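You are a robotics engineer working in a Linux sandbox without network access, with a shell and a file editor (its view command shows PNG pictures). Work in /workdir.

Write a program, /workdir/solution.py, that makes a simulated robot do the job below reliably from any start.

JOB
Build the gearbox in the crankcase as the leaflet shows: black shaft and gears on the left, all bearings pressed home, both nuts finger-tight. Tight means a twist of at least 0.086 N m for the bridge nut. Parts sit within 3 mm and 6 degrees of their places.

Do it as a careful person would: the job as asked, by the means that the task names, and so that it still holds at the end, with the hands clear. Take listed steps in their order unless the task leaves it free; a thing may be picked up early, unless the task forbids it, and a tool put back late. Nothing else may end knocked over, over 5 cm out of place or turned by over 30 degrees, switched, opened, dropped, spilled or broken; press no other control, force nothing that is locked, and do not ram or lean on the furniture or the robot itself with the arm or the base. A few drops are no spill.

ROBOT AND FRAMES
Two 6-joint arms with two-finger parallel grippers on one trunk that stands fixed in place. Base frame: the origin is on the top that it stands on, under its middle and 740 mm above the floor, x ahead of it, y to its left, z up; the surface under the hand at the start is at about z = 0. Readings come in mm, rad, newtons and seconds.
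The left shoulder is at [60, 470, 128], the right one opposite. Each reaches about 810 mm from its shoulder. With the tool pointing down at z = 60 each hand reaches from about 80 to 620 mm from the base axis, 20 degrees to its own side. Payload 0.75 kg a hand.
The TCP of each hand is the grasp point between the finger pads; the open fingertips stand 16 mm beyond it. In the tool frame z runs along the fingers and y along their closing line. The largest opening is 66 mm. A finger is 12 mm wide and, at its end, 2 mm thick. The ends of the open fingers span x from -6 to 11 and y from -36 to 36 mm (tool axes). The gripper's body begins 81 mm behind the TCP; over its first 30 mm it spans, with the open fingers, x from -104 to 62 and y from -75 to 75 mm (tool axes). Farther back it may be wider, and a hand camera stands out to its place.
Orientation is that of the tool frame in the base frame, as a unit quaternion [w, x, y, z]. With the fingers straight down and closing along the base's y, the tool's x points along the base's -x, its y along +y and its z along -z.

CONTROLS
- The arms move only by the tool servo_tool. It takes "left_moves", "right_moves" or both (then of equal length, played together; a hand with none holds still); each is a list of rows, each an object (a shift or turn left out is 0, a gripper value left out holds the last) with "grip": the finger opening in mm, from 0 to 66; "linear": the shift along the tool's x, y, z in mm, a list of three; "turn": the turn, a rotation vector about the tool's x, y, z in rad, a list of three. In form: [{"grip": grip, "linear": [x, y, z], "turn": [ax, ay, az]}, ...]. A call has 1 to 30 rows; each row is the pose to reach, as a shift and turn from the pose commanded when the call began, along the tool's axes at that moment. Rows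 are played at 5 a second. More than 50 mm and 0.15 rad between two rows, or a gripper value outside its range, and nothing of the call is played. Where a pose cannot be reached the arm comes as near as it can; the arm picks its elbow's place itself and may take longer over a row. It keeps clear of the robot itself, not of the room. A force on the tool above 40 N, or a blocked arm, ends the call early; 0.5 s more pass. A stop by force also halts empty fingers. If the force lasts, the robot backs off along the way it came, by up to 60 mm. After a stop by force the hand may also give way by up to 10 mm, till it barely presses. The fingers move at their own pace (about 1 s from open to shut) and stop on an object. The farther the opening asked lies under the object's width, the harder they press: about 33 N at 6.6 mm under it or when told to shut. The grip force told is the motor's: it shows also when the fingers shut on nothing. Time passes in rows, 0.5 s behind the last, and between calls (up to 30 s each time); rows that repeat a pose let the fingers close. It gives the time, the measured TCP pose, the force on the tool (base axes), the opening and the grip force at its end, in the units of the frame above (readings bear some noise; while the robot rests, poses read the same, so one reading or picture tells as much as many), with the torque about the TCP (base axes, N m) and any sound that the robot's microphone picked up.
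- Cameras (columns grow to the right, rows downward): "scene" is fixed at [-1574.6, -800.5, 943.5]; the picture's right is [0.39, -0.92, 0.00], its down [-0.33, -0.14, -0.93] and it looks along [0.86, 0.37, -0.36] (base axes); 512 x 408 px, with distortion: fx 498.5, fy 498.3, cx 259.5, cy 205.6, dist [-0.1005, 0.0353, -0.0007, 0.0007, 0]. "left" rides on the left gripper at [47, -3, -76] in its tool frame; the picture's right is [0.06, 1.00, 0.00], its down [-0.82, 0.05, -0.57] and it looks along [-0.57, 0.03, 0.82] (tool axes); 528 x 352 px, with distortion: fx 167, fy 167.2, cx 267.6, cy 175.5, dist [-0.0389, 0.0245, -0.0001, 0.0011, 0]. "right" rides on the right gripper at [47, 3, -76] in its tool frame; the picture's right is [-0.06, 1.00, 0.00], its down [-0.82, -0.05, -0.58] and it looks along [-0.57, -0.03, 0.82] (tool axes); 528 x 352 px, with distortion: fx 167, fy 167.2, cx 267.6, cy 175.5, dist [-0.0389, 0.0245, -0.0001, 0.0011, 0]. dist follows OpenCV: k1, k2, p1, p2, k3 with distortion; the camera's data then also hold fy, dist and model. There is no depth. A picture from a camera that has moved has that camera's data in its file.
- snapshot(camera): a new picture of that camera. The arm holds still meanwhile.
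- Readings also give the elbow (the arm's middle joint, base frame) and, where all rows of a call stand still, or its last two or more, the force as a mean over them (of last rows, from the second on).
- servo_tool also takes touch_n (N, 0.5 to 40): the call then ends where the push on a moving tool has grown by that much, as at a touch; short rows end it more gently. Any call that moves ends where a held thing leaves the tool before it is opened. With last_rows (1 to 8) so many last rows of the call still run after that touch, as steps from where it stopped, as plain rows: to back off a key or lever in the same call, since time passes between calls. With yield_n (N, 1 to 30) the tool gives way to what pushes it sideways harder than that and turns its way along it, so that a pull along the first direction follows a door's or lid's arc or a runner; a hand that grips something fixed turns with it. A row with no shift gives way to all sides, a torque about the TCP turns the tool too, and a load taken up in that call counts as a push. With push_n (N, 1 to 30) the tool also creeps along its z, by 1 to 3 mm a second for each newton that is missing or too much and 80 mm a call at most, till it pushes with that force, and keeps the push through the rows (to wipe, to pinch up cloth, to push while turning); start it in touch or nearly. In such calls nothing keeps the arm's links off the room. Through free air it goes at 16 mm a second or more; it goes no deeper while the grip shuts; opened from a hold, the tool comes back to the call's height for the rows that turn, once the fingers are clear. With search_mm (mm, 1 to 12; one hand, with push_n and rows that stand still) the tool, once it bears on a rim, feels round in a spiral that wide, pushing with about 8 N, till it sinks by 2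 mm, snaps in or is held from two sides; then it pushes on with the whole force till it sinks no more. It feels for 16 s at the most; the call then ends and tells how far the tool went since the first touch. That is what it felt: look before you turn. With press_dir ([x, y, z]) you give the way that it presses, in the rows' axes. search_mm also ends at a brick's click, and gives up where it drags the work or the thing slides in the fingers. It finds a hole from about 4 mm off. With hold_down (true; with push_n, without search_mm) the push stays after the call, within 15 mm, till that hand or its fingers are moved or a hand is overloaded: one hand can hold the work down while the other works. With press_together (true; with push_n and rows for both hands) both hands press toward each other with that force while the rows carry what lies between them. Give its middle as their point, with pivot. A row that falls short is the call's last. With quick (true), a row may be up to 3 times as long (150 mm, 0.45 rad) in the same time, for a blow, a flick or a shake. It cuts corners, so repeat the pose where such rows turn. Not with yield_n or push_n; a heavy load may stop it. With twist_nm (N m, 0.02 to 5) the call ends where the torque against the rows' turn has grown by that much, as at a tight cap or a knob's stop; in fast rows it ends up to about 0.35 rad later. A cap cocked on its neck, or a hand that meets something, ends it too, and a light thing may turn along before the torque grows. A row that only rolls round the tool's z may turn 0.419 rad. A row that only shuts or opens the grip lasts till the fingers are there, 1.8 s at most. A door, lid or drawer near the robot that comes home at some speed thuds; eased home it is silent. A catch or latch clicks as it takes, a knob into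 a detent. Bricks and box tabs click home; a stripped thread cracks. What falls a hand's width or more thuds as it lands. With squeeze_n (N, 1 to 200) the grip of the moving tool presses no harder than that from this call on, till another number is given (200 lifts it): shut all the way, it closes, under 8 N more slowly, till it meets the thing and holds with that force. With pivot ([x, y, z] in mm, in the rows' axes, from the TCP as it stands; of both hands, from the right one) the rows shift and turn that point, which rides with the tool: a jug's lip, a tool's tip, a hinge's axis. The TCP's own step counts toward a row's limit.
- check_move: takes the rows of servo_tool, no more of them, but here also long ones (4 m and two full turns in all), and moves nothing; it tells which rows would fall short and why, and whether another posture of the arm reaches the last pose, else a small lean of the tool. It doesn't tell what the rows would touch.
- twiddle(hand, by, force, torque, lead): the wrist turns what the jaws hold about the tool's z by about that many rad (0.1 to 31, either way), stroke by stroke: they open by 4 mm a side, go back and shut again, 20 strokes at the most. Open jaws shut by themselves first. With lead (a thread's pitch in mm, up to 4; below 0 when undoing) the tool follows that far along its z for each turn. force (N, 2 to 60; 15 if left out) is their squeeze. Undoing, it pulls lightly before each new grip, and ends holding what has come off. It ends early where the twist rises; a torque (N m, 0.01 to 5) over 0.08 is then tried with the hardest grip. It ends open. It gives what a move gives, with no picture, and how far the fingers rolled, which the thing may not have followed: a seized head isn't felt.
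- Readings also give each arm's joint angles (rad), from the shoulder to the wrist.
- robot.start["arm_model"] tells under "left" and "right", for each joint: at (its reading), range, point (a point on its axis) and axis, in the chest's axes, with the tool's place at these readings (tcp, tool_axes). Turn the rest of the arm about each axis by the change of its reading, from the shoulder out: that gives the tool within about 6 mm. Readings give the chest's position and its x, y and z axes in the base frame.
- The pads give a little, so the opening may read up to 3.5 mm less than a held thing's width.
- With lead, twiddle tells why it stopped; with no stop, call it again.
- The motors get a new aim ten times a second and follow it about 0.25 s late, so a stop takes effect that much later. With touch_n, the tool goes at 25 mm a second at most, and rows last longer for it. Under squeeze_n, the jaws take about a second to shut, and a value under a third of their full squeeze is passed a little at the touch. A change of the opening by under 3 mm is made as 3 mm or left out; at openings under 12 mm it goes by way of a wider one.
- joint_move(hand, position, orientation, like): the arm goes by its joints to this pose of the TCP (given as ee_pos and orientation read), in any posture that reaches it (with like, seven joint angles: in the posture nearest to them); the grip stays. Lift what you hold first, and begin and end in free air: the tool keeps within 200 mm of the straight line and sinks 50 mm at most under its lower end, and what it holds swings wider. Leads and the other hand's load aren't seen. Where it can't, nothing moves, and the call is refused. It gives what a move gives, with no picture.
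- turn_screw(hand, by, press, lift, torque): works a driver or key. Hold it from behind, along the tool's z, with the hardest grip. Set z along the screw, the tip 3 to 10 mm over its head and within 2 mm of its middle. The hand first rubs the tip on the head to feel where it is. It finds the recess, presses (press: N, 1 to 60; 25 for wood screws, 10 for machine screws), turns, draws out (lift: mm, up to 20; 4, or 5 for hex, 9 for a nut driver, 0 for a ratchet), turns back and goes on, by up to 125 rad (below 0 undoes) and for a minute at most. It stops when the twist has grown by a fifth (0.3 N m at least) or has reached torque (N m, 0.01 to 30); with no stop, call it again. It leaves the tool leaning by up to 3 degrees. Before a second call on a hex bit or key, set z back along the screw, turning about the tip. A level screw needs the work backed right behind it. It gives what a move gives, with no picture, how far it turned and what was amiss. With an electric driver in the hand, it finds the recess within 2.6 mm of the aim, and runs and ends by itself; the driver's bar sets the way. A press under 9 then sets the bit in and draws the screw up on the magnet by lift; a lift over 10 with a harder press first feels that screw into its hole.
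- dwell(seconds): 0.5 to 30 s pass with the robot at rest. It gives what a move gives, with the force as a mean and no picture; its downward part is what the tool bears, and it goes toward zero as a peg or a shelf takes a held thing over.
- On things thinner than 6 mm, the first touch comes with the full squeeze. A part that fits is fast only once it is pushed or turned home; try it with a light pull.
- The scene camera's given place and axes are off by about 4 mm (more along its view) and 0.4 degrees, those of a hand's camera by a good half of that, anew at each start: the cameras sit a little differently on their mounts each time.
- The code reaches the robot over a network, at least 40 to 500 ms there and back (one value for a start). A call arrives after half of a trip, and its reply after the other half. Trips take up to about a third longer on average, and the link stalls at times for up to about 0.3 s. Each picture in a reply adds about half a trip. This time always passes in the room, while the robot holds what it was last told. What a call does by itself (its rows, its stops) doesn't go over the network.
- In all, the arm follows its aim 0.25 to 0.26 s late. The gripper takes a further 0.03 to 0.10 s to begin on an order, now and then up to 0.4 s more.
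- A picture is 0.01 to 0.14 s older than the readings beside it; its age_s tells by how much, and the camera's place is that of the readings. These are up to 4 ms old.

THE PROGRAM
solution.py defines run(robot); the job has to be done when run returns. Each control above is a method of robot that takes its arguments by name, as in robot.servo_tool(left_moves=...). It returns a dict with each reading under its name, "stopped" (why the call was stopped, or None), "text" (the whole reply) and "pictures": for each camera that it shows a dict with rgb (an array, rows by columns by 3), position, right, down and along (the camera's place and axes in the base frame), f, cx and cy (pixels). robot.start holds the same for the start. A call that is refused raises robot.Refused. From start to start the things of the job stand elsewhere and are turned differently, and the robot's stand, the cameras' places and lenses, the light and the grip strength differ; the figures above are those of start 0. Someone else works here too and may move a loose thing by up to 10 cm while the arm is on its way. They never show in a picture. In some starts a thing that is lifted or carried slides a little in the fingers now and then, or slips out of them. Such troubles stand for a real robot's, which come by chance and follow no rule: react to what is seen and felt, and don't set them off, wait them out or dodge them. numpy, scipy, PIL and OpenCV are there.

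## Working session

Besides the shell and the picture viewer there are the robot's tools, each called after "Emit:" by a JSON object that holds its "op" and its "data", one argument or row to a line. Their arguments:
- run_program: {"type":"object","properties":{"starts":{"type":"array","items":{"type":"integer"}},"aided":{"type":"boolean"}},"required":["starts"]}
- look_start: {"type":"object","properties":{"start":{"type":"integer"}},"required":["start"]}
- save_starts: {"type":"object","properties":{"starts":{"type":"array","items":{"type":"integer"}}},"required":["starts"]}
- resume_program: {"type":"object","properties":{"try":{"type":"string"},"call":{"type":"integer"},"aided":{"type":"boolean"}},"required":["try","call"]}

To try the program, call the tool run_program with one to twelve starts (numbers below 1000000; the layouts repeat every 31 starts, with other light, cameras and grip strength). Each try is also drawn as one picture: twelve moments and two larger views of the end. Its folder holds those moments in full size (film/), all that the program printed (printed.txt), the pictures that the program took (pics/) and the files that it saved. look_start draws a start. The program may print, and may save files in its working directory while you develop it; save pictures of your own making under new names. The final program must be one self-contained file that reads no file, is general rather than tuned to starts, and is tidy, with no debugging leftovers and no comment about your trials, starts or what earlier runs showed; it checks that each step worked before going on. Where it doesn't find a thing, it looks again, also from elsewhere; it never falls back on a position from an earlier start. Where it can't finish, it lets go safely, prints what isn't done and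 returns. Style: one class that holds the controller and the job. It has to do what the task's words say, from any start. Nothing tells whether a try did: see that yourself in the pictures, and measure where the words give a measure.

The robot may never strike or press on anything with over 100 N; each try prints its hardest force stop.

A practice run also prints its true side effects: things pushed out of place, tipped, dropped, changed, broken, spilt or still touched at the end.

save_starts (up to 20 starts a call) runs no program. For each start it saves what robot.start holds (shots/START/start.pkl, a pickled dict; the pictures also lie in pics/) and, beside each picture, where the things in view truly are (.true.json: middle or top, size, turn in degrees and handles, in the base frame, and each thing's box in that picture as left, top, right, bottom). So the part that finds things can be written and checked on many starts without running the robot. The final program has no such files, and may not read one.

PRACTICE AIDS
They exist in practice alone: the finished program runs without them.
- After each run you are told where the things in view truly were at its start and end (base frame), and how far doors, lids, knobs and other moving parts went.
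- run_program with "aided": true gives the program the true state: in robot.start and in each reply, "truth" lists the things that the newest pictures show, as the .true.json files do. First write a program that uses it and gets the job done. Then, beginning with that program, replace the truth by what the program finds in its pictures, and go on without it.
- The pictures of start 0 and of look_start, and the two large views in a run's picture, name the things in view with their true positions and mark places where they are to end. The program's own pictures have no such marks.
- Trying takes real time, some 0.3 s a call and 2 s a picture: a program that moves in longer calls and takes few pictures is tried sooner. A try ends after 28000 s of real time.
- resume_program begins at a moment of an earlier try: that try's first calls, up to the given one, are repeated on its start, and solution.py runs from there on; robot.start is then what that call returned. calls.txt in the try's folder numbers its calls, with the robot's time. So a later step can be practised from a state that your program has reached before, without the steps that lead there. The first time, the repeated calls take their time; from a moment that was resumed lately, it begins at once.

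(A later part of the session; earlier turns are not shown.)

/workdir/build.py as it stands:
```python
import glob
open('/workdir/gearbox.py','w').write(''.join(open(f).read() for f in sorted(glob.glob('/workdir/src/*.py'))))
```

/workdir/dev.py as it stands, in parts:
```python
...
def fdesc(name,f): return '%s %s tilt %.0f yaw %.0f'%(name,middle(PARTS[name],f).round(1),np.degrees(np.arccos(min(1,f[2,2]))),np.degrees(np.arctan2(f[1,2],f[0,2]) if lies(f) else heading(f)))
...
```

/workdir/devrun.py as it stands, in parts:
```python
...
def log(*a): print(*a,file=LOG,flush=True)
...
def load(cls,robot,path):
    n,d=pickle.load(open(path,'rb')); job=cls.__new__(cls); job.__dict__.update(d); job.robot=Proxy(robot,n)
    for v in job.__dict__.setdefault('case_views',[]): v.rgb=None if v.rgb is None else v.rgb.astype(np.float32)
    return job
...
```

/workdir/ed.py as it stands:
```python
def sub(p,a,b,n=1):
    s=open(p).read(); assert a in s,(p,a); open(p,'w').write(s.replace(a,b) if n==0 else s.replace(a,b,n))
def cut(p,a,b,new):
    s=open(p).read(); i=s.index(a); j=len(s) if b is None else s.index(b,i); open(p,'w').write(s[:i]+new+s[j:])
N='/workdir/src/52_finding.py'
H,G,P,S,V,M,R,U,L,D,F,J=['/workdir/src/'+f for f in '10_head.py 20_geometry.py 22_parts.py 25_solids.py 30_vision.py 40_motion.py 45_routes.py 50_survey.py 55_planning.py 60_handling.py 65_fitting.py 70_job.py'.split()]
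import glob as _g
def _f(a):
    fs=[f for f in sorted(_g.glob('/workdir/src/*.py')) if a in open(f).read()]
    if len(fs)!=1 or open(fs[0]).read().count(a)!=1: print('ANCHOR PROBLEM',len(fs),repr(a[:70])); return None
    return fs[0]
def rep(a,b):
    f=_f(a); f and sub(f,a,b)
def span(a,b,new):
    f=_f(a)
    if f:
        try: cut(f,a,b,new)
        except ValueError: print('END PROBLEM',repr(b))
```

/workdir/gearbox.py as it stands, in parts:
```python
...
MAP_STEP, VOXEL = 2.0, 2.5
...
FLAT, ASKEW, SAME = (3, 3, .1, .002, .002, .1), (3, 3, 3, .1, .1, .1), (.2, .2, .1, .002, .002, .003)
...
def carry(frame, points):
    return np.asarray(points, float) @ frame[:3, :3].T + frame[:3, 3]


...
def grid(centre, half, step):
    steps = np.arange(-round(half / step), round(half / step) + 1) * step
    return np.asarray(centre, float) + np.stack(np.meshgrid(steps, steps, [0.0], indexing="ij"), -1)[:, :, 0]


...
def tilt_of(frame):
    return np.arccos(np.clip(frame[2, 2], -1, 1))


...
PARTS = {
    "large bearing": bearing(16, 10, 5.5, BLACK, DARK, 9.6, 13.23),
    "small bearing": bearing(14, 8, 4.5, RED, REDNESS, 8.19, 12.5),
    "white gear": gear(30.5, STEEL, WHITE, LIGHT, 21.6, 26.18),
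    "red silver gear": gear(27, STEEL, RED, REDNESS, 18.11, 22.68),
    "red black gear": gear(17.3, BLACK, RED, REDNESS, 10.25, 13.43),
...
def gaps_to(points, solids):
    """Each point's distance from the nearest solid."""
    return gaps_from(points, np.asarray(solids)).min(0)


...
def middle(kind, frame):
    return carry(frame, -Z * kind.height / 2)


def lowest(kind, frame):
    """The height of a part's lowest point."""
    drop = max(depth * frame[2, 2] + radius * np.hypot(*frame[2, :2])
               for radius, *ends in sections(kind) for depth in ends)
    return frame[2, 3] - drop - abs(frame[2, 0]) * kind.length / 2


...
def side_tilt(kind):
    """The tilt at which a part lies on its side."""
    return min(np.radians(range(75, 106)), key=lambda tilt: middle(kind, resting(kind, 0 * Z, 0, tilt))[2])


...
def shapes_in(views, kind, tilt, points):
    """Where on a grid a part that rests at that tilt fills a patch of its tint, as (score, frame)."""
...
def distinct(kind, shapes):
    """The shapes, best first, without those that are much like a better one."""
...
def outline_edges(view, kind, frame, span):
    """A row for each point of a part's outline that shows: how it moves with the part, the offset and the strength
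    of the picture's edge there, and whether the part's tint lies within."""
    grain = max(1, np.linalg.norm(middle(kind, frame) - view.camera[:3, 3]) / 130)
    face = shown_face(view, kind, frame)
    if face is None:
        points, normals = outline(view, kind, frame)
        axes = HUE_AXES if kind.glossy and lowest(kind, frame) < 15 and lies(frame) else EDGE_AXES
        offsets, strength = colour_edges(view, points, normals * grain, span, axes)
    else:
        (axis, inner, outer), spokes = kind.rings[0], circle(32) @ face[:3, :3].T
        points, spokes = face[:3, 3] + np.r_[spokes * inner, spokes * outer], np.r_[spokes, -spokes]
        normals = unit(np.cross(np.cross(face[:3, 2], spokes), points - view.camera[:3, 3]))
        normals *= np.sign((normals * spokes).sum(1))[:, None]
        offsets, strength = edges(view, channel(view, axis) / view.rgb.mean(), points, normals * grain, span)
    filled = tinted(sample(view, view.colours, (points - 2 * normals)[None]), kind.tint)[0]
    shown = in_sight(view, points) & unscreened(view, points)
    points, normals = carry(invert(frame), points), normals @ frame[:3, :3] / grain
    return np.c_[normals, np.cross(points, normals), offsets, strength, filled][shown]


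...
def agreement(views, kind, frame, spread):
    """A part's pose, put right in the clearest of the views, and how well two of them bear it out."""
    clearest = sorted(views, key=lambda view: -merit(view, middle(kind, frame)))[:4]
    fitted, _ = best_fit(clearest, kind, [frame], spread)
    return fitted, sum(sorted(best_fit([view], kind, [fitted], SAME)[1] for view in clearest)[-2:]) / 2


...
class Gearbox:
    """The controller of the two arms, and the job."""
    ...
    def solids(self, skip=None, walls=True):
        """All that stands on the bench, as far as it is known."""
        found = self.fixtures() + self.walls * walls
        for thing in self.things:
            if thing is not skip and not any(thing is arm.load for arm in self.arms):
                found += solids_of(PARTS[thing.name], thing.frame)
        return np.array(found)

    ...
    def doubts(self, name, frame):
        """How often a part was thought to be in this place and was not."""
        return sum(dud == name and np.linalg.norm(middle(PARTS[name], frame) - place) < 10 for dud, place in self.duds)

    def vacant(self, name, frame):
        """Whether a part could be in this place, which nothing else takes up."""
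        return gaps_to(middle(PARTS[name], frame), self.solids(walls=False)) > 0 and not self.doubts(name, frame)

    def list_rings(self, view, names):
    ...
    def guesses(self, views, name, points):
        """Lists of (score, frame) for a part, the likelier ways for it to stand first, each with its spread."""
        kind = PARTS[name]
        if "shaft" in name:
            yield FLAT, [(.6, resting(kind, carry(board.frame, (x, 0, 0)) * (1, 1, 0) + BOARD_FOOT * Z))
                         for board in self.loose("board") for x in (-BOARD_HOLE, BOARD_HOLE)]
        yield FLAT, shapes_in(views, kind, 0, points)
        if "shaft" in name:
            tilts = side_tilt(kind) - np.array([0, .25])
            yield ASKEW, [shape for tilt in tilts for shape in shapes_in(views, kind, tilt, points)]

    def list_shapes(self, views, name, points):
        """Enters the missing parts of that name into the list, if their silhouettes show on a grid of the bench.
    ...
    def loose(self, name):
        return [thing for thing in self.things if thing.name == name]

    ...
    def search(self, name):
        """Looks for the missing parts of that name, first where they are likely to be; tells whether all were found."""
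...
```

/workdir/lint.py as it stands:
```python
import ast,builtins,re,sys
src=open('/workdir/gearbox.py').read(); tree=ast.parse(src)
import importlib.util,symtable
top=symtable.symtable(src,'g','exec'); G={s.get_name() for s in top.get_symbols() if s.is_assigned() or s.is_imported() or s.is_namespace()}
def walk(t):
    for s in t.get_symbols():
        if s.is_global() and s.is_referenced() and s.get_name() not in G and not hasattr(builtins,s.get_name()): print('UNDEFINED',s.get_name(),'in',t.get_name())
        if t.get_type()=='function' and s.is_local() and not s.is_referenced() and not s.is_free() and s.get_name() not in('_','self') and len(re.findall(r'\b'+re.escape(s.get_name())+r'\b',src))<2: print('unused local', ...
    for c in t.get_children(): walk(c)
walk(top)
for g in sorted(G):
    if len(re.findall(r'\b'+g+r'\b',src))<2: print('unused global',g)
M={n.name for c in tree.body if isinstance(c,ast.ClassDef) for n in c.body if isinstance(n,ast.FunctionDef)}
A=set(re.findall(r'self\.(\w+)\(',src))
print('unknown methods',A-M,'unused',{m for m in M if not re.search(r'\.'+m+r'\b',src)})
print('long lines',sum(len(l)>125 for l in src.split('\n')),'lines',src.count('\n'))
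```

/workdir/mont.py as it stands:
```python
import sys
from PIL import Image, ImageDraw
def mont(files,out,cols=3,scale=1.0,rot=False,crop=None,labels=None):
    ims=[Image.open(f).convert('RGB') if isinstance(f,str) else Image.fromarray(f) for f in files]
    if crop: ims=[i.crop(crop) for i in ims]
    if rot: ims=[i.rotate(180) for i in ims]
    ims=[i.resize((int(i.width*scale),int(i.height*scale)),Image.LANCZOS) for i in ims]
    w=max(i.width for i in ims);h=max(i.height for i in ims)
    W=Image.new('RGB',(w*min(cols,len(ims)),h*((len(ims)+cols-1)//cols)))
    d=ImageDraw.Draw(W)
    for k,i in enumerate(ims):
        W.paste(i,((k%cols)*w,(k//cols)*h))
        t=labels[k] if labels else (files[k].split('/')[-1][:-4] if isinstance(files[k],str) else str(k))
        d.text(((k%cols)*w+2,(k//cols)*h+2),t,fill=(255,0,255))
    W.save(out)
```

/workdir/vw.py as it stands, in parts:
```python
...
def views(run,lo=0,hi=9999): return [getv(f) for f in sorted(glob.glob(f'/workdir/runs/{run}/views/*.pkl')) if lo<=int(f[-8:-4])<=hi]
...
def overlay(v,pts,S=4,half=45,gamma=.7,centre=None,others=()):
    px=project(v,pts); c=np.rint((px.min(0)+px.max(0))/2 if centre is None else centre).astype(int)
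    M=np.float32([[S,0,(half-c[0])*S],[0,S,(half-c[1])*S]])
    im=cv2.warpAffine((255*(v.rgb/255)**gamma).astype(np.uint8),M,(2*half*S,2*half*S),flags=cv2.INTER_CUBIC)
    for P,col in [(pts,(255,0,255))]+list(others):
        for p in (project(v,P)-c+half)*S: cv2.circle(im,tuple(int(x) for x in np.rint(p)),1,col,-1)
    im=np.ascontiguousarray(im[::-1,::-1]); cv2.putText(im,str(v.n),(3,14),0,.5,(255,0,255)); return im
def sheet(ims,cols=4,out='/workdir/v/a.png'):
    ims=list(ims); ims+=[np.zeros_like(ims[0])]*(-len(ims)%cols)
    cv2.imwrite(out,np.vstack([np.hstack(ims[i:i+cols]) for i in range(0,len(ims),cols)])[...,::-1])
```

```bash
cd /workdir; cat slips.py | head -30; python3 - <<'E'
import glob,re
n=0;runs=0
for f in sorted(glob.glob('/workdir/runs/0[45]*_start*/log.txt'))+sorted(glob.glob('/workdir/runs/060_start*/log.txt')):
    r=f.split('/')[3]
    if int(r[:3])<45: continue
    L=open(f).read().split('\n')
    for i,l in enumerate(L):
        if 'slipped in the fingers' in l and 'FAILURE' in l and 'INJECTED' not in L[i-1]:
            j=max(k for k in range(i) if ' take ' in L[k]); n+=1
            print(r,'calls after take',int(l.split()[0])-int(L[j].split()[0]),re.search(r'take \w+ (.*?\])',L[j]).group(1),'->',l.split('fingers')[1][:90])
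print(n)
E
```

```text
import re,glob,sys,numpy as np
tot=0
for f in sorted(glob.glob('/workdir/runs/0[1-9]*/texts.txt')):
    if len(sys.argv)>1 and f.split('/')[3][:3]<sys.argv[1]: continue
    hold={}
    for b in open(f).read().split('### ')[1:]:
        n=int(b.split()[0]); h=b.split('\n')[0]
        if 'servo_tool' not in h: continue
        side='right' if 'right' in h else 'left'
        g=lambda k:eval(re.search(k+r': (.*)',b)[1])
        try: w,F,p,t=g(side+'_gripper_width'),g(side+'_grasp_force'),np.array(g(side+'_ee_pos')),g(r' t')
        except Exception: continue
        H=hold.get(side)
        if 'squeeze_n' in h:
            if w>5 and p[2]<100: hold[side]=(n,t,w,p,t); tot+=1
            else: hold.pop(side,0)
        elif H:
            if w<H[2]-4 or 'left the tool' in b:
                print(f.split('/')[3],n,'calls after grip',n-H[0],'dt %.1f..%.1f'%(H[4]-H[1],t-H[1]),'w %.0f->%.0f'%(H[2],w),'moved',(p-H[3]).round(),re.findall(r'stopped in row \d+',b),h[h.index('{'):],re.findall('heard.*',b)); hold.pop(side)
            elif w>H[2]+2.5: hold.pop(side)
            else: hold[side]=H[:4]+(t,)
print(tot,'picks')
049_start1 calls after take 10 large bearing [150.4   0.1   5. ] ->  [([238.0, 119.0, 5.0], 0, -27.0), ([152.0, -3.0, 5.0], 0, -54.0)]
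049_start12 calls after take 10 bridge [151.5 -28.9   5. ] ->  [([155.0, -31.0, 5.0], 0, 97.0)]
049_start2 calls after take 75 yellow silver gear [122.6 -21.2   6. ] ->  [([275.0, 129.0, 103.0], 13, 106.0)]
049_start4 calls after take 8 large bearing [289.6 362.    5. ] ->  [([316.0, 294.0, 5.0], 0, -122.0), ([327.0, 202.0, 46.0], 90, -47.0)]
049_start9 calls after take 8 red silver gear [ 272.9 -263.9    6. ] ->  [([272.0, -267.0, 6.0], 0, 116.0)]
049_start9 calls after take 10 small bearing [319.3 311.8   4. ] ->  [([320.0, 307.0, 4.0], 0, 13.0), ([276.0, -20.0, 108.0], 0, -29.0)]
049_start9 calls after take 8 sprocket [ 120.6 -238.8    6. ] ->  [([159.0, -149.0, 6.0], 0, -147.0)]
050_start33 calls after take 8 red silver gear [328.7  -7.7   6. ] ->  [([249.0, -114.0, 6.0], 180, 151.0)]
051_start33 calls after take 9 blue black gear [161.8 165.3   6. ] ->  [([164.0, 165.0, 6.0], 0, -38.0)]
051_start37 calls after take 9 large bearing [257. 237.   5.] ->  [([237.0, 86.0, 5.0], 0, 171.0), ([264.0, 239.0, 5.0], 0, -83.0)]
051_start37 calls after take 16 output shaft [432.6 141.   56. ] ->  [([304.0, -49.0, 79.0], 0, -92.0)]
051_start39 calls after take 13 small bearing [279.8 108.6  34.6] ->  [([276.0, 30.0, 108.0], 0, -20.0)]
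051_start45 calls after take 7 blue black gear [ 300.7 -420.1    6. ] ->  [([296.0, -421.0, 6.0], 0, 115.0)]
051_start48 calls after take 15 output shaft [403.1 128.8  56. ] ->  [([406.0, 133.0, 56.0], 0, -90.0)]
051_start48 calls after take 16 output shaft [403.6 129.4  56.1] ->  [([307.0, -39.0, 79.0], 0, -93.0)]
051_start49 calls after take 7 red black gear [276.6 222.1   6. ] ->  [([273.0, 223.0, 6.0], 180, 64.0)]
051_start49 calls after take 9 bridge [ 491.4 -280.3    5. ] ->  [([404.0, -380.0, 5.0], 0, 35.0)]
051_start50 calls after take 13 main shaft [561.2 157.4  41.5] ->  [([556.0, 164.0, 42.0], 0, -101.0)]
056_start64 calls after take 9 blue black gear [175.1 163.    6. ] ->  [([179.0, 161.0, 6.0], 0, -74.0)]
056_start72 calls after take 10 yellow silver gear [  89.8 -166.8    6.1] ->  [([74.0, -171.0, 6.0], 0, -109.0)]
056_start74 calls after take 13 main shaft [513.5 302.7  41.5] ->  [([509.0, 310.0, 42.0], 0, -136.0)]
056_start74 calls after take 10 blue silver gear [ 168.8 -255.     6. ] ->  [([171.0, -239.0, 6.0], 0, 148.0)]
057_start112 calls after take 10 spacer [567.8 260.4   4. ] ->  []
057_start112 calls after take 8 spacer [148.6 312.2   4. ] ->  []
057_start63 calls after take 7 white gear [ 220.4 -298.9    6. ] ->  []
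057_start63 calls after take 10 red black gear [140.  158.8   6. ] ->  []
057_start63 calls after take 10 yellow silver gear [ 97.8 -71.9   6.2] ->  []
057_start67 calls after take 12 output shaft [456.5  82.3  56. ] ->  []
057_start73 calls after take 9 small bearing [364.  329.8   4. ] ->  []
057_start79 calls after take 10 large bearing [150.8  30.3   5. ] ->  []
057_start79 calls after take 9 large bearing [318.9 104.5   5. ] ->  []
057_start79 calls after take 11 main shaft [246.1 161.3  41.5] ->  []
058_start94 calls after take 8 large bearing [ 360.  -419.9    5. ] ->  [([238.0, 119.0, 5.0], 0, -27.0), ([383.0, -366.0, 5.0], 0, -113.0)]
058_start94 calls after take 17 output shaft [430.3  72.2  56. ] ->  [([276.0, -71.0, 80.0], 0, -58.0)]
059_start128 calls after take 8 large bearing [289.2 362.4   5. ] ->  [([316.0, 294.0, 5.0], 0, -122.0), ([293.0, 361.0, 41.0], 0, 143.0)]
35
```

```bash
cd /workdir; cat > t_b5.py <<'E'
from vw import *
import gearbox,sys
def job_at(run,n,name):
    f=[f for f in sorted(glob.glob(f'/workdir/runs/{run}/state_*.pkl')) if int(f[-8:-4])<=n][-1]
    job=Gearbox.__new__(Gearbox); job.__dict__.update(pickle.load(open(f,'rb'))[1]); job.things=[t for t in job.things if t.name!=name]; job.duds=[]
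    for a in job.arms: a.load=None
    return job
CASES=[('060_start137','main shaft',477,485,(379,299)),('060_start139','output shaft',236,244,(337,179)),('060_start143','main shaft',348,356,(340,100)),('060_start137','output shaft',243,251,(380,250)),('060_start140','output shaft',236,241,(425,10)),('060_start135','output shaft',364,372,(356,40)),('060_start143','output shaft',205,213,(374,108))]
if __name__=='__main__':
  ims=[]
  for run,name,lo,hi,P in CASES:
    kind=PARTS[name]; vs=views(run,lo+1,hi); job=job_at(run,lo,name); T=[t for t in vs[-1].truth if name in t['name']]; print(run,name,[v.n for v in vs],T and (T[0]['centre'],T[0]['tilt']))
    for d,up in((0,0),(-.25,0),(.25,0),(0,16)):
        shapes=shapes_in(vs,kind,side_tilt(kind)+d,grid((*P,up),260,MAP_STEP)); out='  %5.2f %2d'%(d,up)
        for sc,f in islice(distinct(kind,shapes),3):
            g,sh=agreement(vs,kind,f,ASKEW); out+=' | %.2f %s t%.0f y%.0f %.2f %s'%(sc,middle(kind,g).round(0),np.degrees(tilt_of(g)),np.degrees(np.arctan2(g[1,2],g[0,2])),sh+sc/2,'' if job.vacant(name,f) else 'TAKEN')
        print(out)
    if T: ims+=[overlay(v,np.array([T[0]['centre']]),S=3,half=64,gamma=.9) for v in vs[:2]]
  sheet(ims,cols=4)
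E
time python3 t_b5.py
```

```text
060_start137 main shaft [480, 482, 485] ([409.0, 325.0, 21.0], 113)
   0.00  0 | 0.61 [409. 325.  20.] t110 y129 1.11 TAKEN | 0.52 [415. 324.   9.] t92 y-43 0.43 TAKEN | 0.44 [331. 241.  10.] t101 y134 0.39 TAKEN
  -0.25  0 | 0.44 [386. 135.  25.] t87 y-107 0.47 TAKEN | 0.42 [326. 248.  17.] t81 y129 0.32 TAKEN | 0.41 [289. 254.  -1.] t70 y172 0.35 TAKEN
   0.25  0 | 0.45 [390. 195.  16.] t103 y85 0.22 TAKEN | 0.41 [140. 228.  22.] t115 y-165 0.64 
   0.00 16 | 0.63 [408. 325.  21.] t113 y128 1.19  | 0.51 [409. 323.  23.] t91 y-43 0.47  | 0.42 [395. 194.  29.] t87 y60 0.53 TAKEN
060_start139 output shaft [239, 241, 244] ([372.0, 310.0, 25.0], 92)
   0.00  0 | 0.55 [384. 329.   6.] t90 y-101 0.70  | 0.51 [382. 337.   9.] t93 y83 0.80  | 0.46 [453.  46.  13.] t93 y87 0.52 
  -0.25  0 | 0.47 [380. 331.  16.] t76 y-108 0.80  | 0.44 [447.  35.  19.] t78 y97 0.56  | 0.43 [278. -35.  17.] t77 y-104 0.66 
   0.25  0 | 0.48 [381. 343.  16.] t105 y78 0.62  | 0.41 [446.  31.  21.] t110 y-85 0.60 
   0.00 16 | 0.46 [449.  47.  23.] t90 y68 0.70  | 0.45 [376. 318.  21.] t89 y-103 0.77  | 0.42 [374. 309.  33.] t103 y81 0.84 
060_start143 main shaft [351, 353, 356] ([275.0, 165.0, 11.0], 97)
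   0.00  0
  -0.25  0
   0.25  0 | 0.42 [374.  -2.  23.] t103 y122 0.68 TAKEN | 0.41 [368. -34.  17.] t106 y-167 0.21 TAKEN
   0.00 16 | 0.41 [387.  -4.  26.] t95 y97 0.35 TAKEN | 0.41 [403. -44.  30.] t102 y-51 0.54 TAKEN
060_start137 output shaft [246, 248, 251] ([348.0, 304.0, 17.0], 105)
   0.00  0 | 0.75 [349. 309.  10.] t93 y171 0.83  | 0.66 [349. 311.   8.] t89 y-6 0.67  | 0.45 [470. 227.  11.] t93 y88 0.55 
  -0.25  0 | 0.49 [350. 309.  10.] t79 y-179 0.72  | 0.45 [346. 306.  13.] t70 y-24 0.59  | 0.44 [441. 256.  18.] t77 y2 0.33 
   0.25  0 | 0.55 [346. 305.  15.] t105 y161 0.77  | 0.46 [348. 304.  16.] t104 y7 0.61  | 0.42 [442. 255.  21.] t108 y178 0.40 
   0.00 16 | 0.72 [336. 302.  23.] t91 y174 0.61  | 0.62 [349. 309.  10.] t73 y-16 0.83  | 0.46 [463. 213.  24.] t91 y-99 0.70 
060_start140 output shaft [239, 241] ([494.0, -35.0, 9.0], 92)
   0.00  0 | 0.85 [496. -33.   9.] t92 y-82 1.05  | 0.76 [497. -31.  12.] t94 y99 0.81  | 0.44 [529. -18.   9.] t90 y-96 0.53 
  -0.25  0 | 0.57 [491. -33.  17.] t74 y-96 0.75  | 0.53 [491. -33.  21.] t81 y109 0.68 
   0.25  0 | 0.56 [491. -34.  19.] t105 y-77 0.70  | 0.51 [489. -26.  19.] t108 y86 0.65  | 0.46 [506.  -4.  19.] t106 y-120 0.56 
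   0.00 16 | 0.88 [486. -33.  28.] t105 y-78 0.83  | 0.76 [488. -33.  24.] t91 y100 0.77  | 0.45 [517. -13.  23.] t89 y-98 0.54 
060_start135 output shaft [367, 369, 372] ([337.0, 79.0, 9.0], 92)
   0.00  0 | 0.59 [333.  84.   9.] t92 y-14 1.03  | 0.56 [331.  83.  11.] t93 y163 0.88 
  -0.25  0 | 0.43 [332.  80.  18.] t77 y-20 0.91  | 0.40 [526.  13.  18.] t76 y29 0.44 
   0.25  0 | 0.42 [328.  79.  20.] t108 y154 0.78 
   0.00 16 | 0.56 [333.  82.  12.] t88 y165 0.87  | 0.54 [333.  80.  16.] t83 y-18 1.01 
060_start143 output shaft [208, 210, 213] ([385.0, 101.0, 9.0], 92)
   0.00  0 | 0.63 [391. 101.   7.] t90 y74 0.86  | 0.61 [391. 100.   7.] t90 y-108 0.89  | 0.51 [ 308. -144.   12.] t95 y179 0.45 TAKEN
  -0.25  0 | 0.42 [378.  77.  15.] t74 y-120 0.65  | 0.41 [448.  59.  19.] t76 y49 0.41  | 0.40 [451.  31.  21.] t78 y-23 0.63 
   0.25  0 | 0.44 [376.  73.  15.] t103 y58 0.63 
   0.00 16 | 0.50 [ 299. -146.   26.] t93 y178 0.72 TAKEN | 0.50 [ 302. -146.   26.] t93 y2 0.60 TAKEN | 0.48 [384.  95.  23.] t90 y77 0.65 
real	0m46.280s
user	0m45.370s
sys	0m0.350s
```

View /workdir/v/a.png

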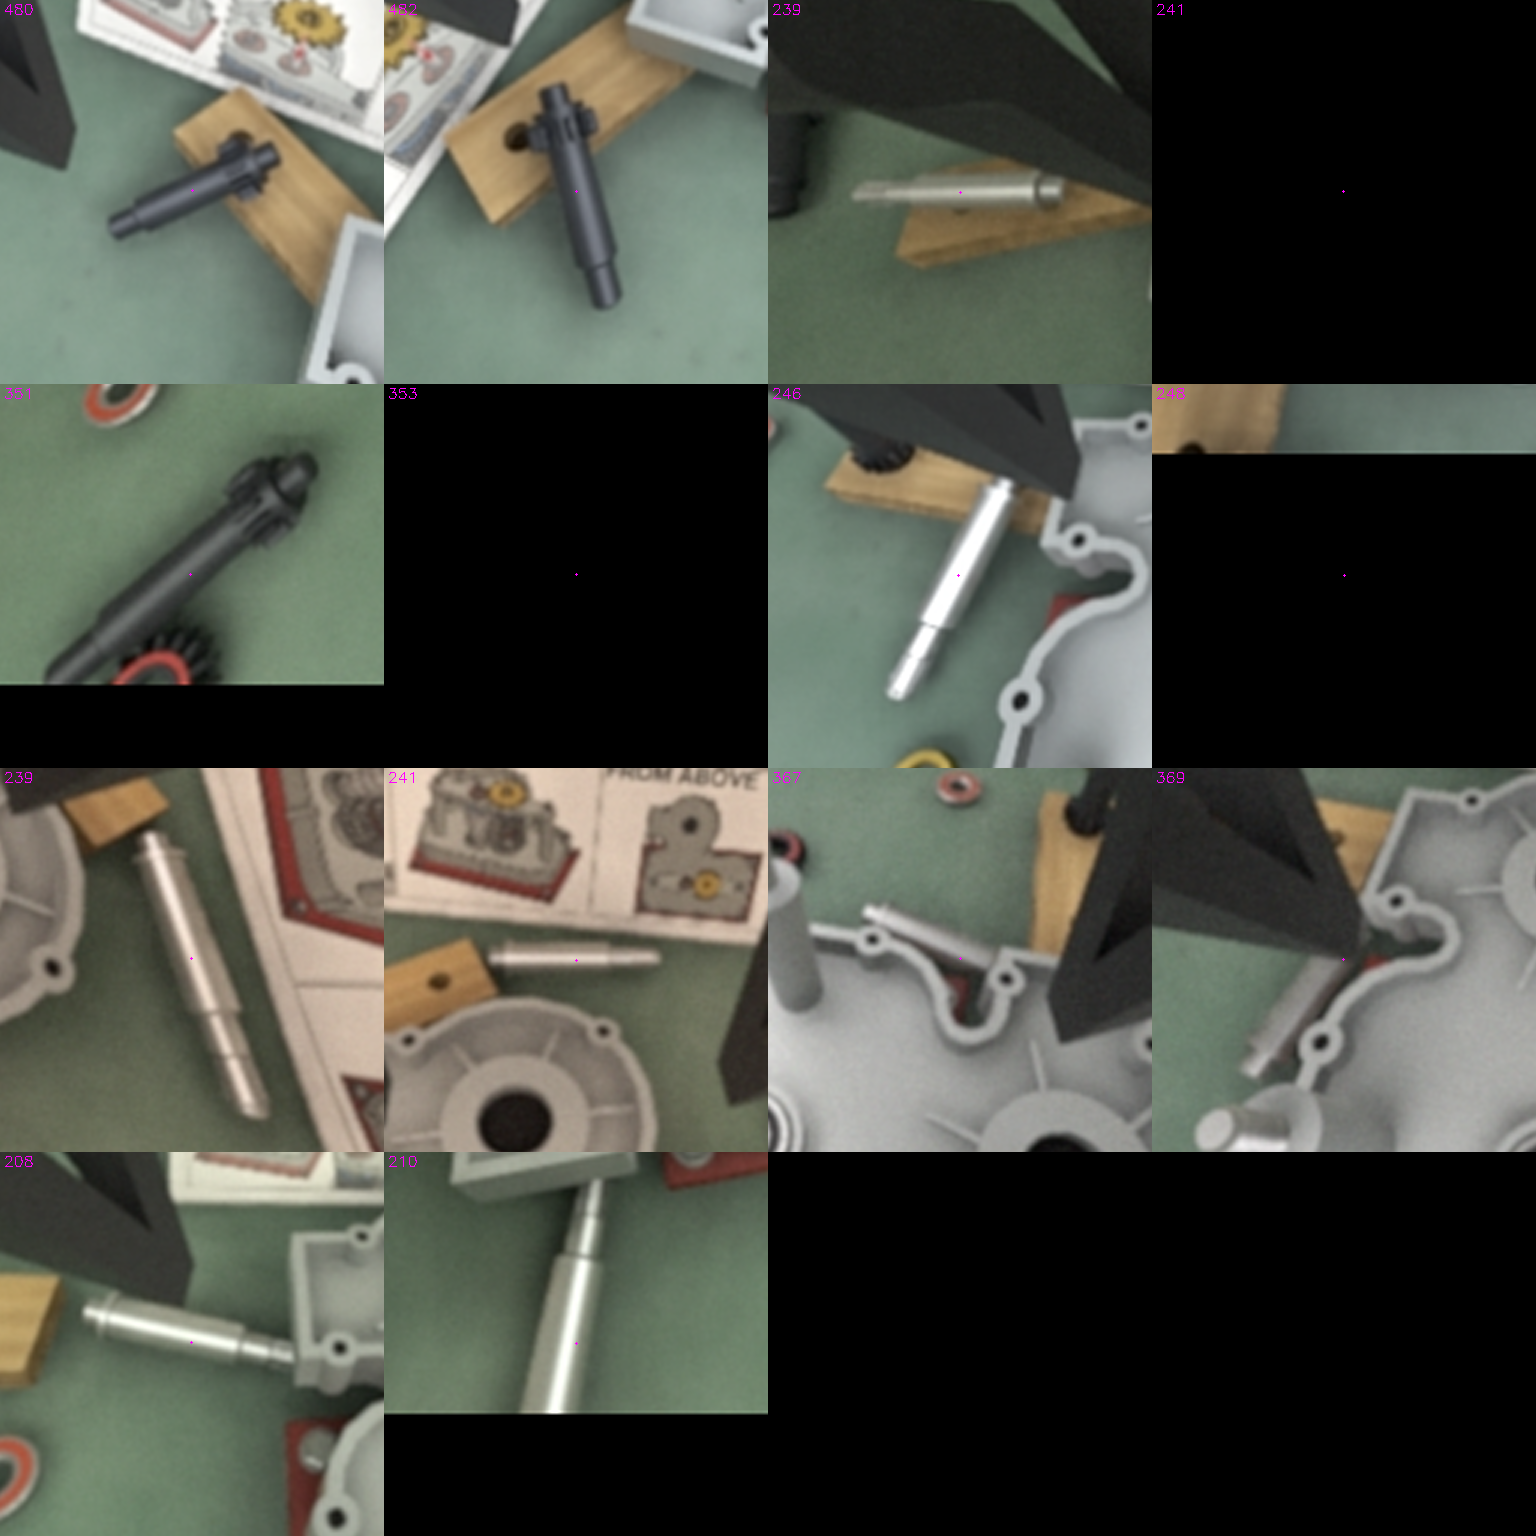

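```bash
cd /workdir; cat > e2.py <<'E'
from ed import *
rep('''        """Whether a part could be in this place, which nothing else takes up."""
        return gaps_to(middle(PARTS[name], frame), self.solids(walls=False)) > 0 and not self.doubts(name, frame)
''','''        """Whether a part could be in this place, most of which nothing else takes up."""
        axis = carry(frame, np.outer(np.linspace(-.1, -.9, 5), Z * PARTS[name].height))
        return np.median(gaps_to(axis, self.solids(walls=False))) > 0 and not self.doubts(name, frame)
''')
rep('''for shape in shapes_in(views, kind, tilt, points)]
''','''for shape in shapes_in(views, kind, tilt, points)]
            yield ASKEW, shapes_in(views, kind, tilts[0], points + PARTS["board"].height * Z)
''')
rep('''lowest(kind, frame) < 15 and''','''lowest(kind, frame) < 20 and''')
E
python3 e2.py; python3 build.py; cat > t.py <<'E'
from t_b5 import *
from dev import fdesc
import re
def one(c):
    run,name,lo,hi=c; out=[run+' '+name]; job=job_at(run,lo,name); L=open(f'runs/{run}/log.txt').read()
    pts={int(m[0]):np.array(m[1].split(),float) for m in re.findall(r'(\d+) t=\d+   look_at \[(.*?)\] (?:left|right)',L)}
    vs=[v for v in views(run,lo+1,hi) if v.n in pts and pts[v.n][2]==0]
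    for k,v in enumerate(vs):
        job.list_shapes(vs[:k+1][-6:],name,grid(pts[v.n],260,MAP_STEP))
        for t in job.loose(name): out.append('  %d %s TRUE %s'%(v.n,fdesc(name,t.frame),[(t['centre'],t.get('tilt')) for t in v.truth if name in t['name']]))
        job.things=[t for t in job.things if t.name!=name]
    return '\n'.join(out+[str([v.n for v in vs])])
from multiprocessing import Pool
with Pool(2) as p:
    for o in p.imap(one,[('060_start137','main shaft',477,485),('060_start139','output shaft',314,333),('060_start143','main shaft',391,420),('060_start139','output shaft',472,504)]): print(o)
E
time python3 t.py
```

```text
060_start137 main shaft
  482 main shaft [408.6 324.5  20.4] tilt 111 yaw 129 TRUE [([409.0, 325.0, 21.0], 113)]
  485 main shaft [408.3 324.6  21.1] tilt 113 yaw 128 TRUE [([409.0, 325.0, 21.0], 113)]
[480, 482, 485]
060_start139 output shaft
  333 output shaft [446.5 -44.5   7. ] tilt 91 yaw -101 TRUE [([372.0, 310.0, 25.0], 92)]
[316, 318, 320, 322, 324, 326, 328, 330, 333]
060_start143 main shaft
  403 main shaft [279.2 163.   11.1] tilt 97 yaw 119 TRUE [([275.0, 165.0, 11.0], 97)]
  406 main shaft [279.2 163.   11.1] tilt 97 yaw 119 TRUE [([275.0, 165.0, 11.0], 97)]
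  420 main shaft [279.4 162.6  10.7] tilt 96 yaw 120 TRUE [([275.0, 165.0, 11.0], 97)]
[395, 397, 399, 401, 403, 406, 408, 410, 413, 415, 418, 420]
060_start139 output shaft
[474, 476, 478, 480, 482, 484, 486, 488, 491, 493, 495, 497, 500, 502, 504]
real	2m56.192s
user	4m28.503s
sys	0m4.626s
```

```bash
cd /workdir; timeout 560 python3 t_sv.py 124 128 139 129 143 97 93 135 137 140 99 112 2>&1 | cut -c1-200; python3 lint.py
```

```text
124 ( 0) boar 1.25/0.00 brid 1.32/0.73 spro 1.35/0.00 main 1.25/0.88 outp 1.17/0.54 spac 1.17/0.00 nut 1.31/0.75 
128 ( 4) boar 1.28/0.90 brid 1.26/0.63 spro 1.43/0.00 main 1.06/0.80 outp 1.08/0.49 spac 1.17/0.56 nut 1.41/0.77 
139 (15) boar 1.30/0.00 brid 1.36/0.68 spro 1.10/0.00 main 1.25/0.81 outp 1.19/0.45 spac 1.25/0.00 nut 1.41/0.54 ['blue silver gear']
129 ( 5) boar 1.23/1.01 brid 1.35/0.66 spro 1.43/0.00 main 1.27/0.48 outp 1.15/0.54 spac 0.94/0.49 nut 1.33/0.74 
143 (19) boar 1.29/0.00 brid 1.32/0.72 spro 1.41/0.00 main 9.00/0.91 outp 1.10/0.43 spac 1.31/0.48 nut 1.16/0.84 ['main shaft']
 97 ( 4) boar 1.25/0.85 brid 1.25/0.70 spro 1.27/0.00 main 1.09/0.77 outp 1.13/0.52 spac 1.14/0.59 nut 1.44/0.78 
 93 ( 0) boar 1.17/0.00 brid 1.33/0.75 spro 1.39/0.00 main 1.26/0.83 outp 1.19/0.42 spac 1.21/0.00 nut 1.21/0.72 
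135 (11) boar 0.00/1.27 brid 0.00/0.73 spro 0.00/1.36 main 0.00/1.09 outp 0.00/1.17 spac 0.00/1.42 nut 0.00/1.45 ['bridge'] WRONG red black gear [226. 126.   6.] tilt   0 yaw    0 WRONG large bearing 
137 (13) boar 1.25/1.06 brid 1.28/0.64 spro 1.35/0.00 main 1.21/0.46 outp 1.16/0.00 spac 1.37/0.00 nut 1.38/0.58 ['yellow black gear']
140 (16) boar 1.25/0.70 brid 1.34/0.78 spro 1.43/0.00 main 1.24/0.56 outp 1.14/0.48 spac 1.33/0.52 nut 1.22/0.84 
 99 ( 6) boar 1.30/0.81 brid 1.40/0.75 spro 1.35/0.00 main 1.18/0.56 outp 1.08/0.52 spac 1.34/0.54 nut 1.45/0.84 
112 (19) boar 1.32/0.00 brid 1.32/0.72 spro 1.44/0.00 main 9.00/0.86 outp 1.03/0.47 spac 1.23/0.00 nut 1.27/0.88 ['main shaft']
unknown methods set() unused set()
long lines 0 lines 2131
```

```bash
cd /workdir; grep -v "look_at\|sink to\|STATE\|inspect" runs/060_start135/log.txt | cut -c1-200 | head -62; python3 t_sv.py 135
```

```text
89 t=222 EXPLORED cpu 62 case [273.8 -46.    0. ] missing ['bridge']
     red black gear [226.1 126.6   6. ] tilt 0 yaw -0
     large bearing [315.8  98.6   5. ] tilt 0 yaw -0
     yellow silver gear [148.9 -60.    6. ] tilt 0 yaw -0
     red silver gear [ 298.8 -223.8    6. ] tilt 0 yaw -0
     large bearing [235.1 219.1   5. ] tilt 0 yaw -0
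     blue black gear [133.4 130.1   6. ] tilt 0 yaw -0
     small bearing [364.1 329.3   4. ] tilt 0 yaw -0
     small bearing [319. 204.   4.] tilt 0 yaw 0
     yellow black gear [200.8 365.3   6. ] tilt 0 yaw 0
     white gear [ 260.5 -322.6    6. ] tilt 0 yaw -0
     white gear [ 505.5 -433.     6. ] tilt 0 yaw 0
     blue silver gear [  61.4 -336.5    6. ] tilt 0 yaw -0
     board [392.6 138.7   8. ] tilt 0 yaw 90
     sprocket [ 304.  -506.4    6. ] tilt 0 yaw 2
     main shaft [392.8 174.7  49. ] tilt 0 yaw 0
     output shaft [392.6 104.9  56. ] tilt 0 yaw -0
     spacer [193.9 300.6   4. ] tilt 0 yaw 0
     spacer [410.6 252.6   4. ] tilt 0 yaw -0
     nut [ 367.4 -397.     5. ] tilt 0 yaw -0
     nut [ 359.2 -435.8    5. ] tilt 0 yaw 0
89 t=222 BEGIN clear_fallen output shaft -21
89 t=222 OK clear_fallen output shaft -21 cpu 0 
89 t=222 BEGIN clear_fallen main shaft 21
89 t=222 OK clear_fallen main shaft 21 cpu 0 
89 t=222   scan bridge 2
104 t=286   scan bridge 27
228 t=587   strays 217 bridge [ 512.2 -398.2   45.4] 125 cpu 202 1.19  [ 509.5 -413.3    5.8] tilt 2 yaw 98 ; 0.63  [ 513.3 -413.1   21.5] tilt 15 yaw 95 ; 0.48  [ 518.6 -453.1   13.7] tilt 20 yaw 103
240 t=646   strays 228 bridge [ 509.5 -413.3    5.8] 18 cpu 22 1.33  [ 509.4 -413.2    5.4] tilt 0 yaw 98 ; 0.52  [ 519.2 -410.2   21.9] tilt 16 yaw 105 ; 0.43  [ 507.1 -405.4   15. ] tilt 5 yaw 95 TR
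240 t=646 BEGIN fit large bearing -21
240 t=646 take left large bearing [235.1 219.1   5. ] tilt 0 yaw -0 grip yaw -0.79 lean 0.10
248 t=687   width 30.6
248 t=687 put_down left large bearing [150.   0.   5.] tilt 0 yaw -101
250 t=690   held [ 0.  -0.2 -0.1] [ 0.1 -0.3 -0. ] mid [-120.6   47.4   35.2] [([320.0, 94.0, 5.0], 0, -36.0), ([156.0, -1.0, 35.0], 1, 135.0)]
254 t=696 take right large bearing [149.6  -0.2   5. ] tilt 0 yaw -101 grip yaw -2.88 lean 0.00
262 t=714   width 30.6
264 t=718   held [ 0.1  1.  -0.1] [ 0.4 -1.4 -0. ] mid [  1.  -20.8  62.6] [([320.0, 94.0, 5.0], 0, -36.0), ([276.0, -71.0, 63.0], 0, 86.0)]
271 t=724   held [ 0.1  0.1 -0.2] [-0.1  0.6 -0. ] mid [  0.8 -19.5  41.7] [([320.0, 94.0, 5.0], 0, -36.0), ([276.0, -70.0, 42.0], 1, 86.0)]
274 t=728 FAILURE the large bearing has stuck on its way in [([320.0, 94.0, 5.0], 0, -36.0), ([276.0, -71.0, 39.0], 10, 84.0)]
274 t=728 BEGIN fit large bearing -21
274 t=728 take right large bearing [274.3 -66.8  39.1] tilt 9 yaw 90 grip yaw 0.52 lean 0.00
282 t=741   width 30.6
284 t=745   held [ 0.6  0.3 -0.2] [ 0.1 -2.6  0. ] mid [  1.  -20.   63.3] [([320.0, 94.0, 5.0], 0, -36.0), ([276.0, -70.0, 64.0], 2, 9.0)]
291 t=751   held [ 0.   0.  -0.1] [0.1 0.2 0. ] mid [  0.5 -20.3  37.1] [([320.0, 94.0, 5.0], 0, -36.0), ([276.0, -71.0, 38.0], 1, 9.0)]
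303 t=768   push right 35 snapped True
305 t=769 OK fit large bearing -21 cpu 3 [([320.0, 94.0, 5.0], 0, -36.0), ([276.0, -71.0, 35.0], 0, 9.0)]
305 t=769 BEGIN fit large bearing 21
305 t=769 take left large bearing [315.8  98.6   5. ] tilt 0 yaw -0 grip yaw -1.05 lean 0.20
313 t=786   width 30.9
315 t=790   held [-0.5 -0.1  0.1] [ 0.  -0.2 -0. ] mid [ 2.1 20.4 62.4] [([278.0, -29.0, 62.0], 0, -35.0), ([276.0, -71.0, 35.0], 0, 9.0)]
321 t=795   held [-0.1  0.   0.2] [ 0.1  0.2 -0. ] mid [-0.  20.5 40.7] [([276.0, -29.0, 41.0], 0, -36.0), ([276.0, -71.0, 35.0], 0, 9.0)]
332 t=816   push right 35 snapped True
334 t=817 OK fit large bearing 21 cpu 3 [([276.0, -29.0, 35.0], 0, -36.0), ([276.0, -71.0, 35.0], 0, 9.0)]
334 t=817 BEGIN fit output shaft -21
334 t=817 take left output shaft [392.6 104.9  56. ] tilt 0 yaw -0 grip yaw -0.26 lean 0.60
346 t=840   width 15.9
347 t=844 INJECTED output shaft at [ 80.3  89.6 129.7]
347 t=844 FAILURE the output shaft slipped in the fingers [([337.0, 79.0, 9.0], 92, -104.0)]
347 t=844 BEGIN fit output shaft -21
364 t=875   scan output shaft 1
386 t=939   strays 372 output shaft [333.1  83.6   9.1] 18 cpu 23 0.93  [333.9  82.7  11.3] tilt 92 yaw -13 ; 0.79  [333.5  81.2  14.1] tilt 90 yaw 165 ; 0.63  [349.1  69.   57.5] tilt 161 yaw 106 TRU
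386 t=939   drag output shaft [333.1  83.6   9.1] tilt 92 yaw -14
135 (11) boar 0.00/1.27 brid 0.00/0.73 spro 0.00/1.36 main 0.00/1.09 outp 0.00/1.17 spac 0.00/1.42 nut 0.00/1.45 ['bridge'] WRONG red black gear [226. 126.   6.] tilt   0 yaw    0 WRONG large bearing  [316.  99.   5.] tilt   0 yaw    0 WRONG yellow silver gear [149. -60.   6.] tilt   0 yaw   -0 WRONG red silver gear [ 299. -224.    6.] tilt   0 yaw   -0 WRONG large bearing  [236. 220.   5.] tilt   0 yaw    0 WRONG small bearing  [364. 329.   3.] tilt   1 yaw   -0 WRONG small bearing  [319. 204.   4.] tilt   0 yaw    0 WRONG yellow black gear [201. 365.   6.] tilt   0 yaw    0 WRONG white gear     [ 260. -323.    6.] tilt   0 yaw    0 WRONG white gear     [ 505. -433.    6.] tilt   0 yaw    0 WRONG blue silver gear [  61. -336.    6.] tilt   0 yaw    0 WRONG board          [393. 139.   8.] tilt   0 yaw   90 WRONG sprocket       [ 304. -506.    6.] tilt   0 yaw    2 WRONG main shaft     [393. 175.  49.] tilt   0 yaw    0 WRONG output shaft   [393. 105.  56.] tilt   0 yaw    0 WRONG spacer         [194. 301.   4.] tilt   0 yaw    0 WRONG spacer         [411. 253.   4.] tilt   0 yaw   -0 WRONG nut            [ 367. -397.    5.] tilt   0 yaw   -0 WRONG nut            [ 359. -436.    5.] tilt   0 yaw    0
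```

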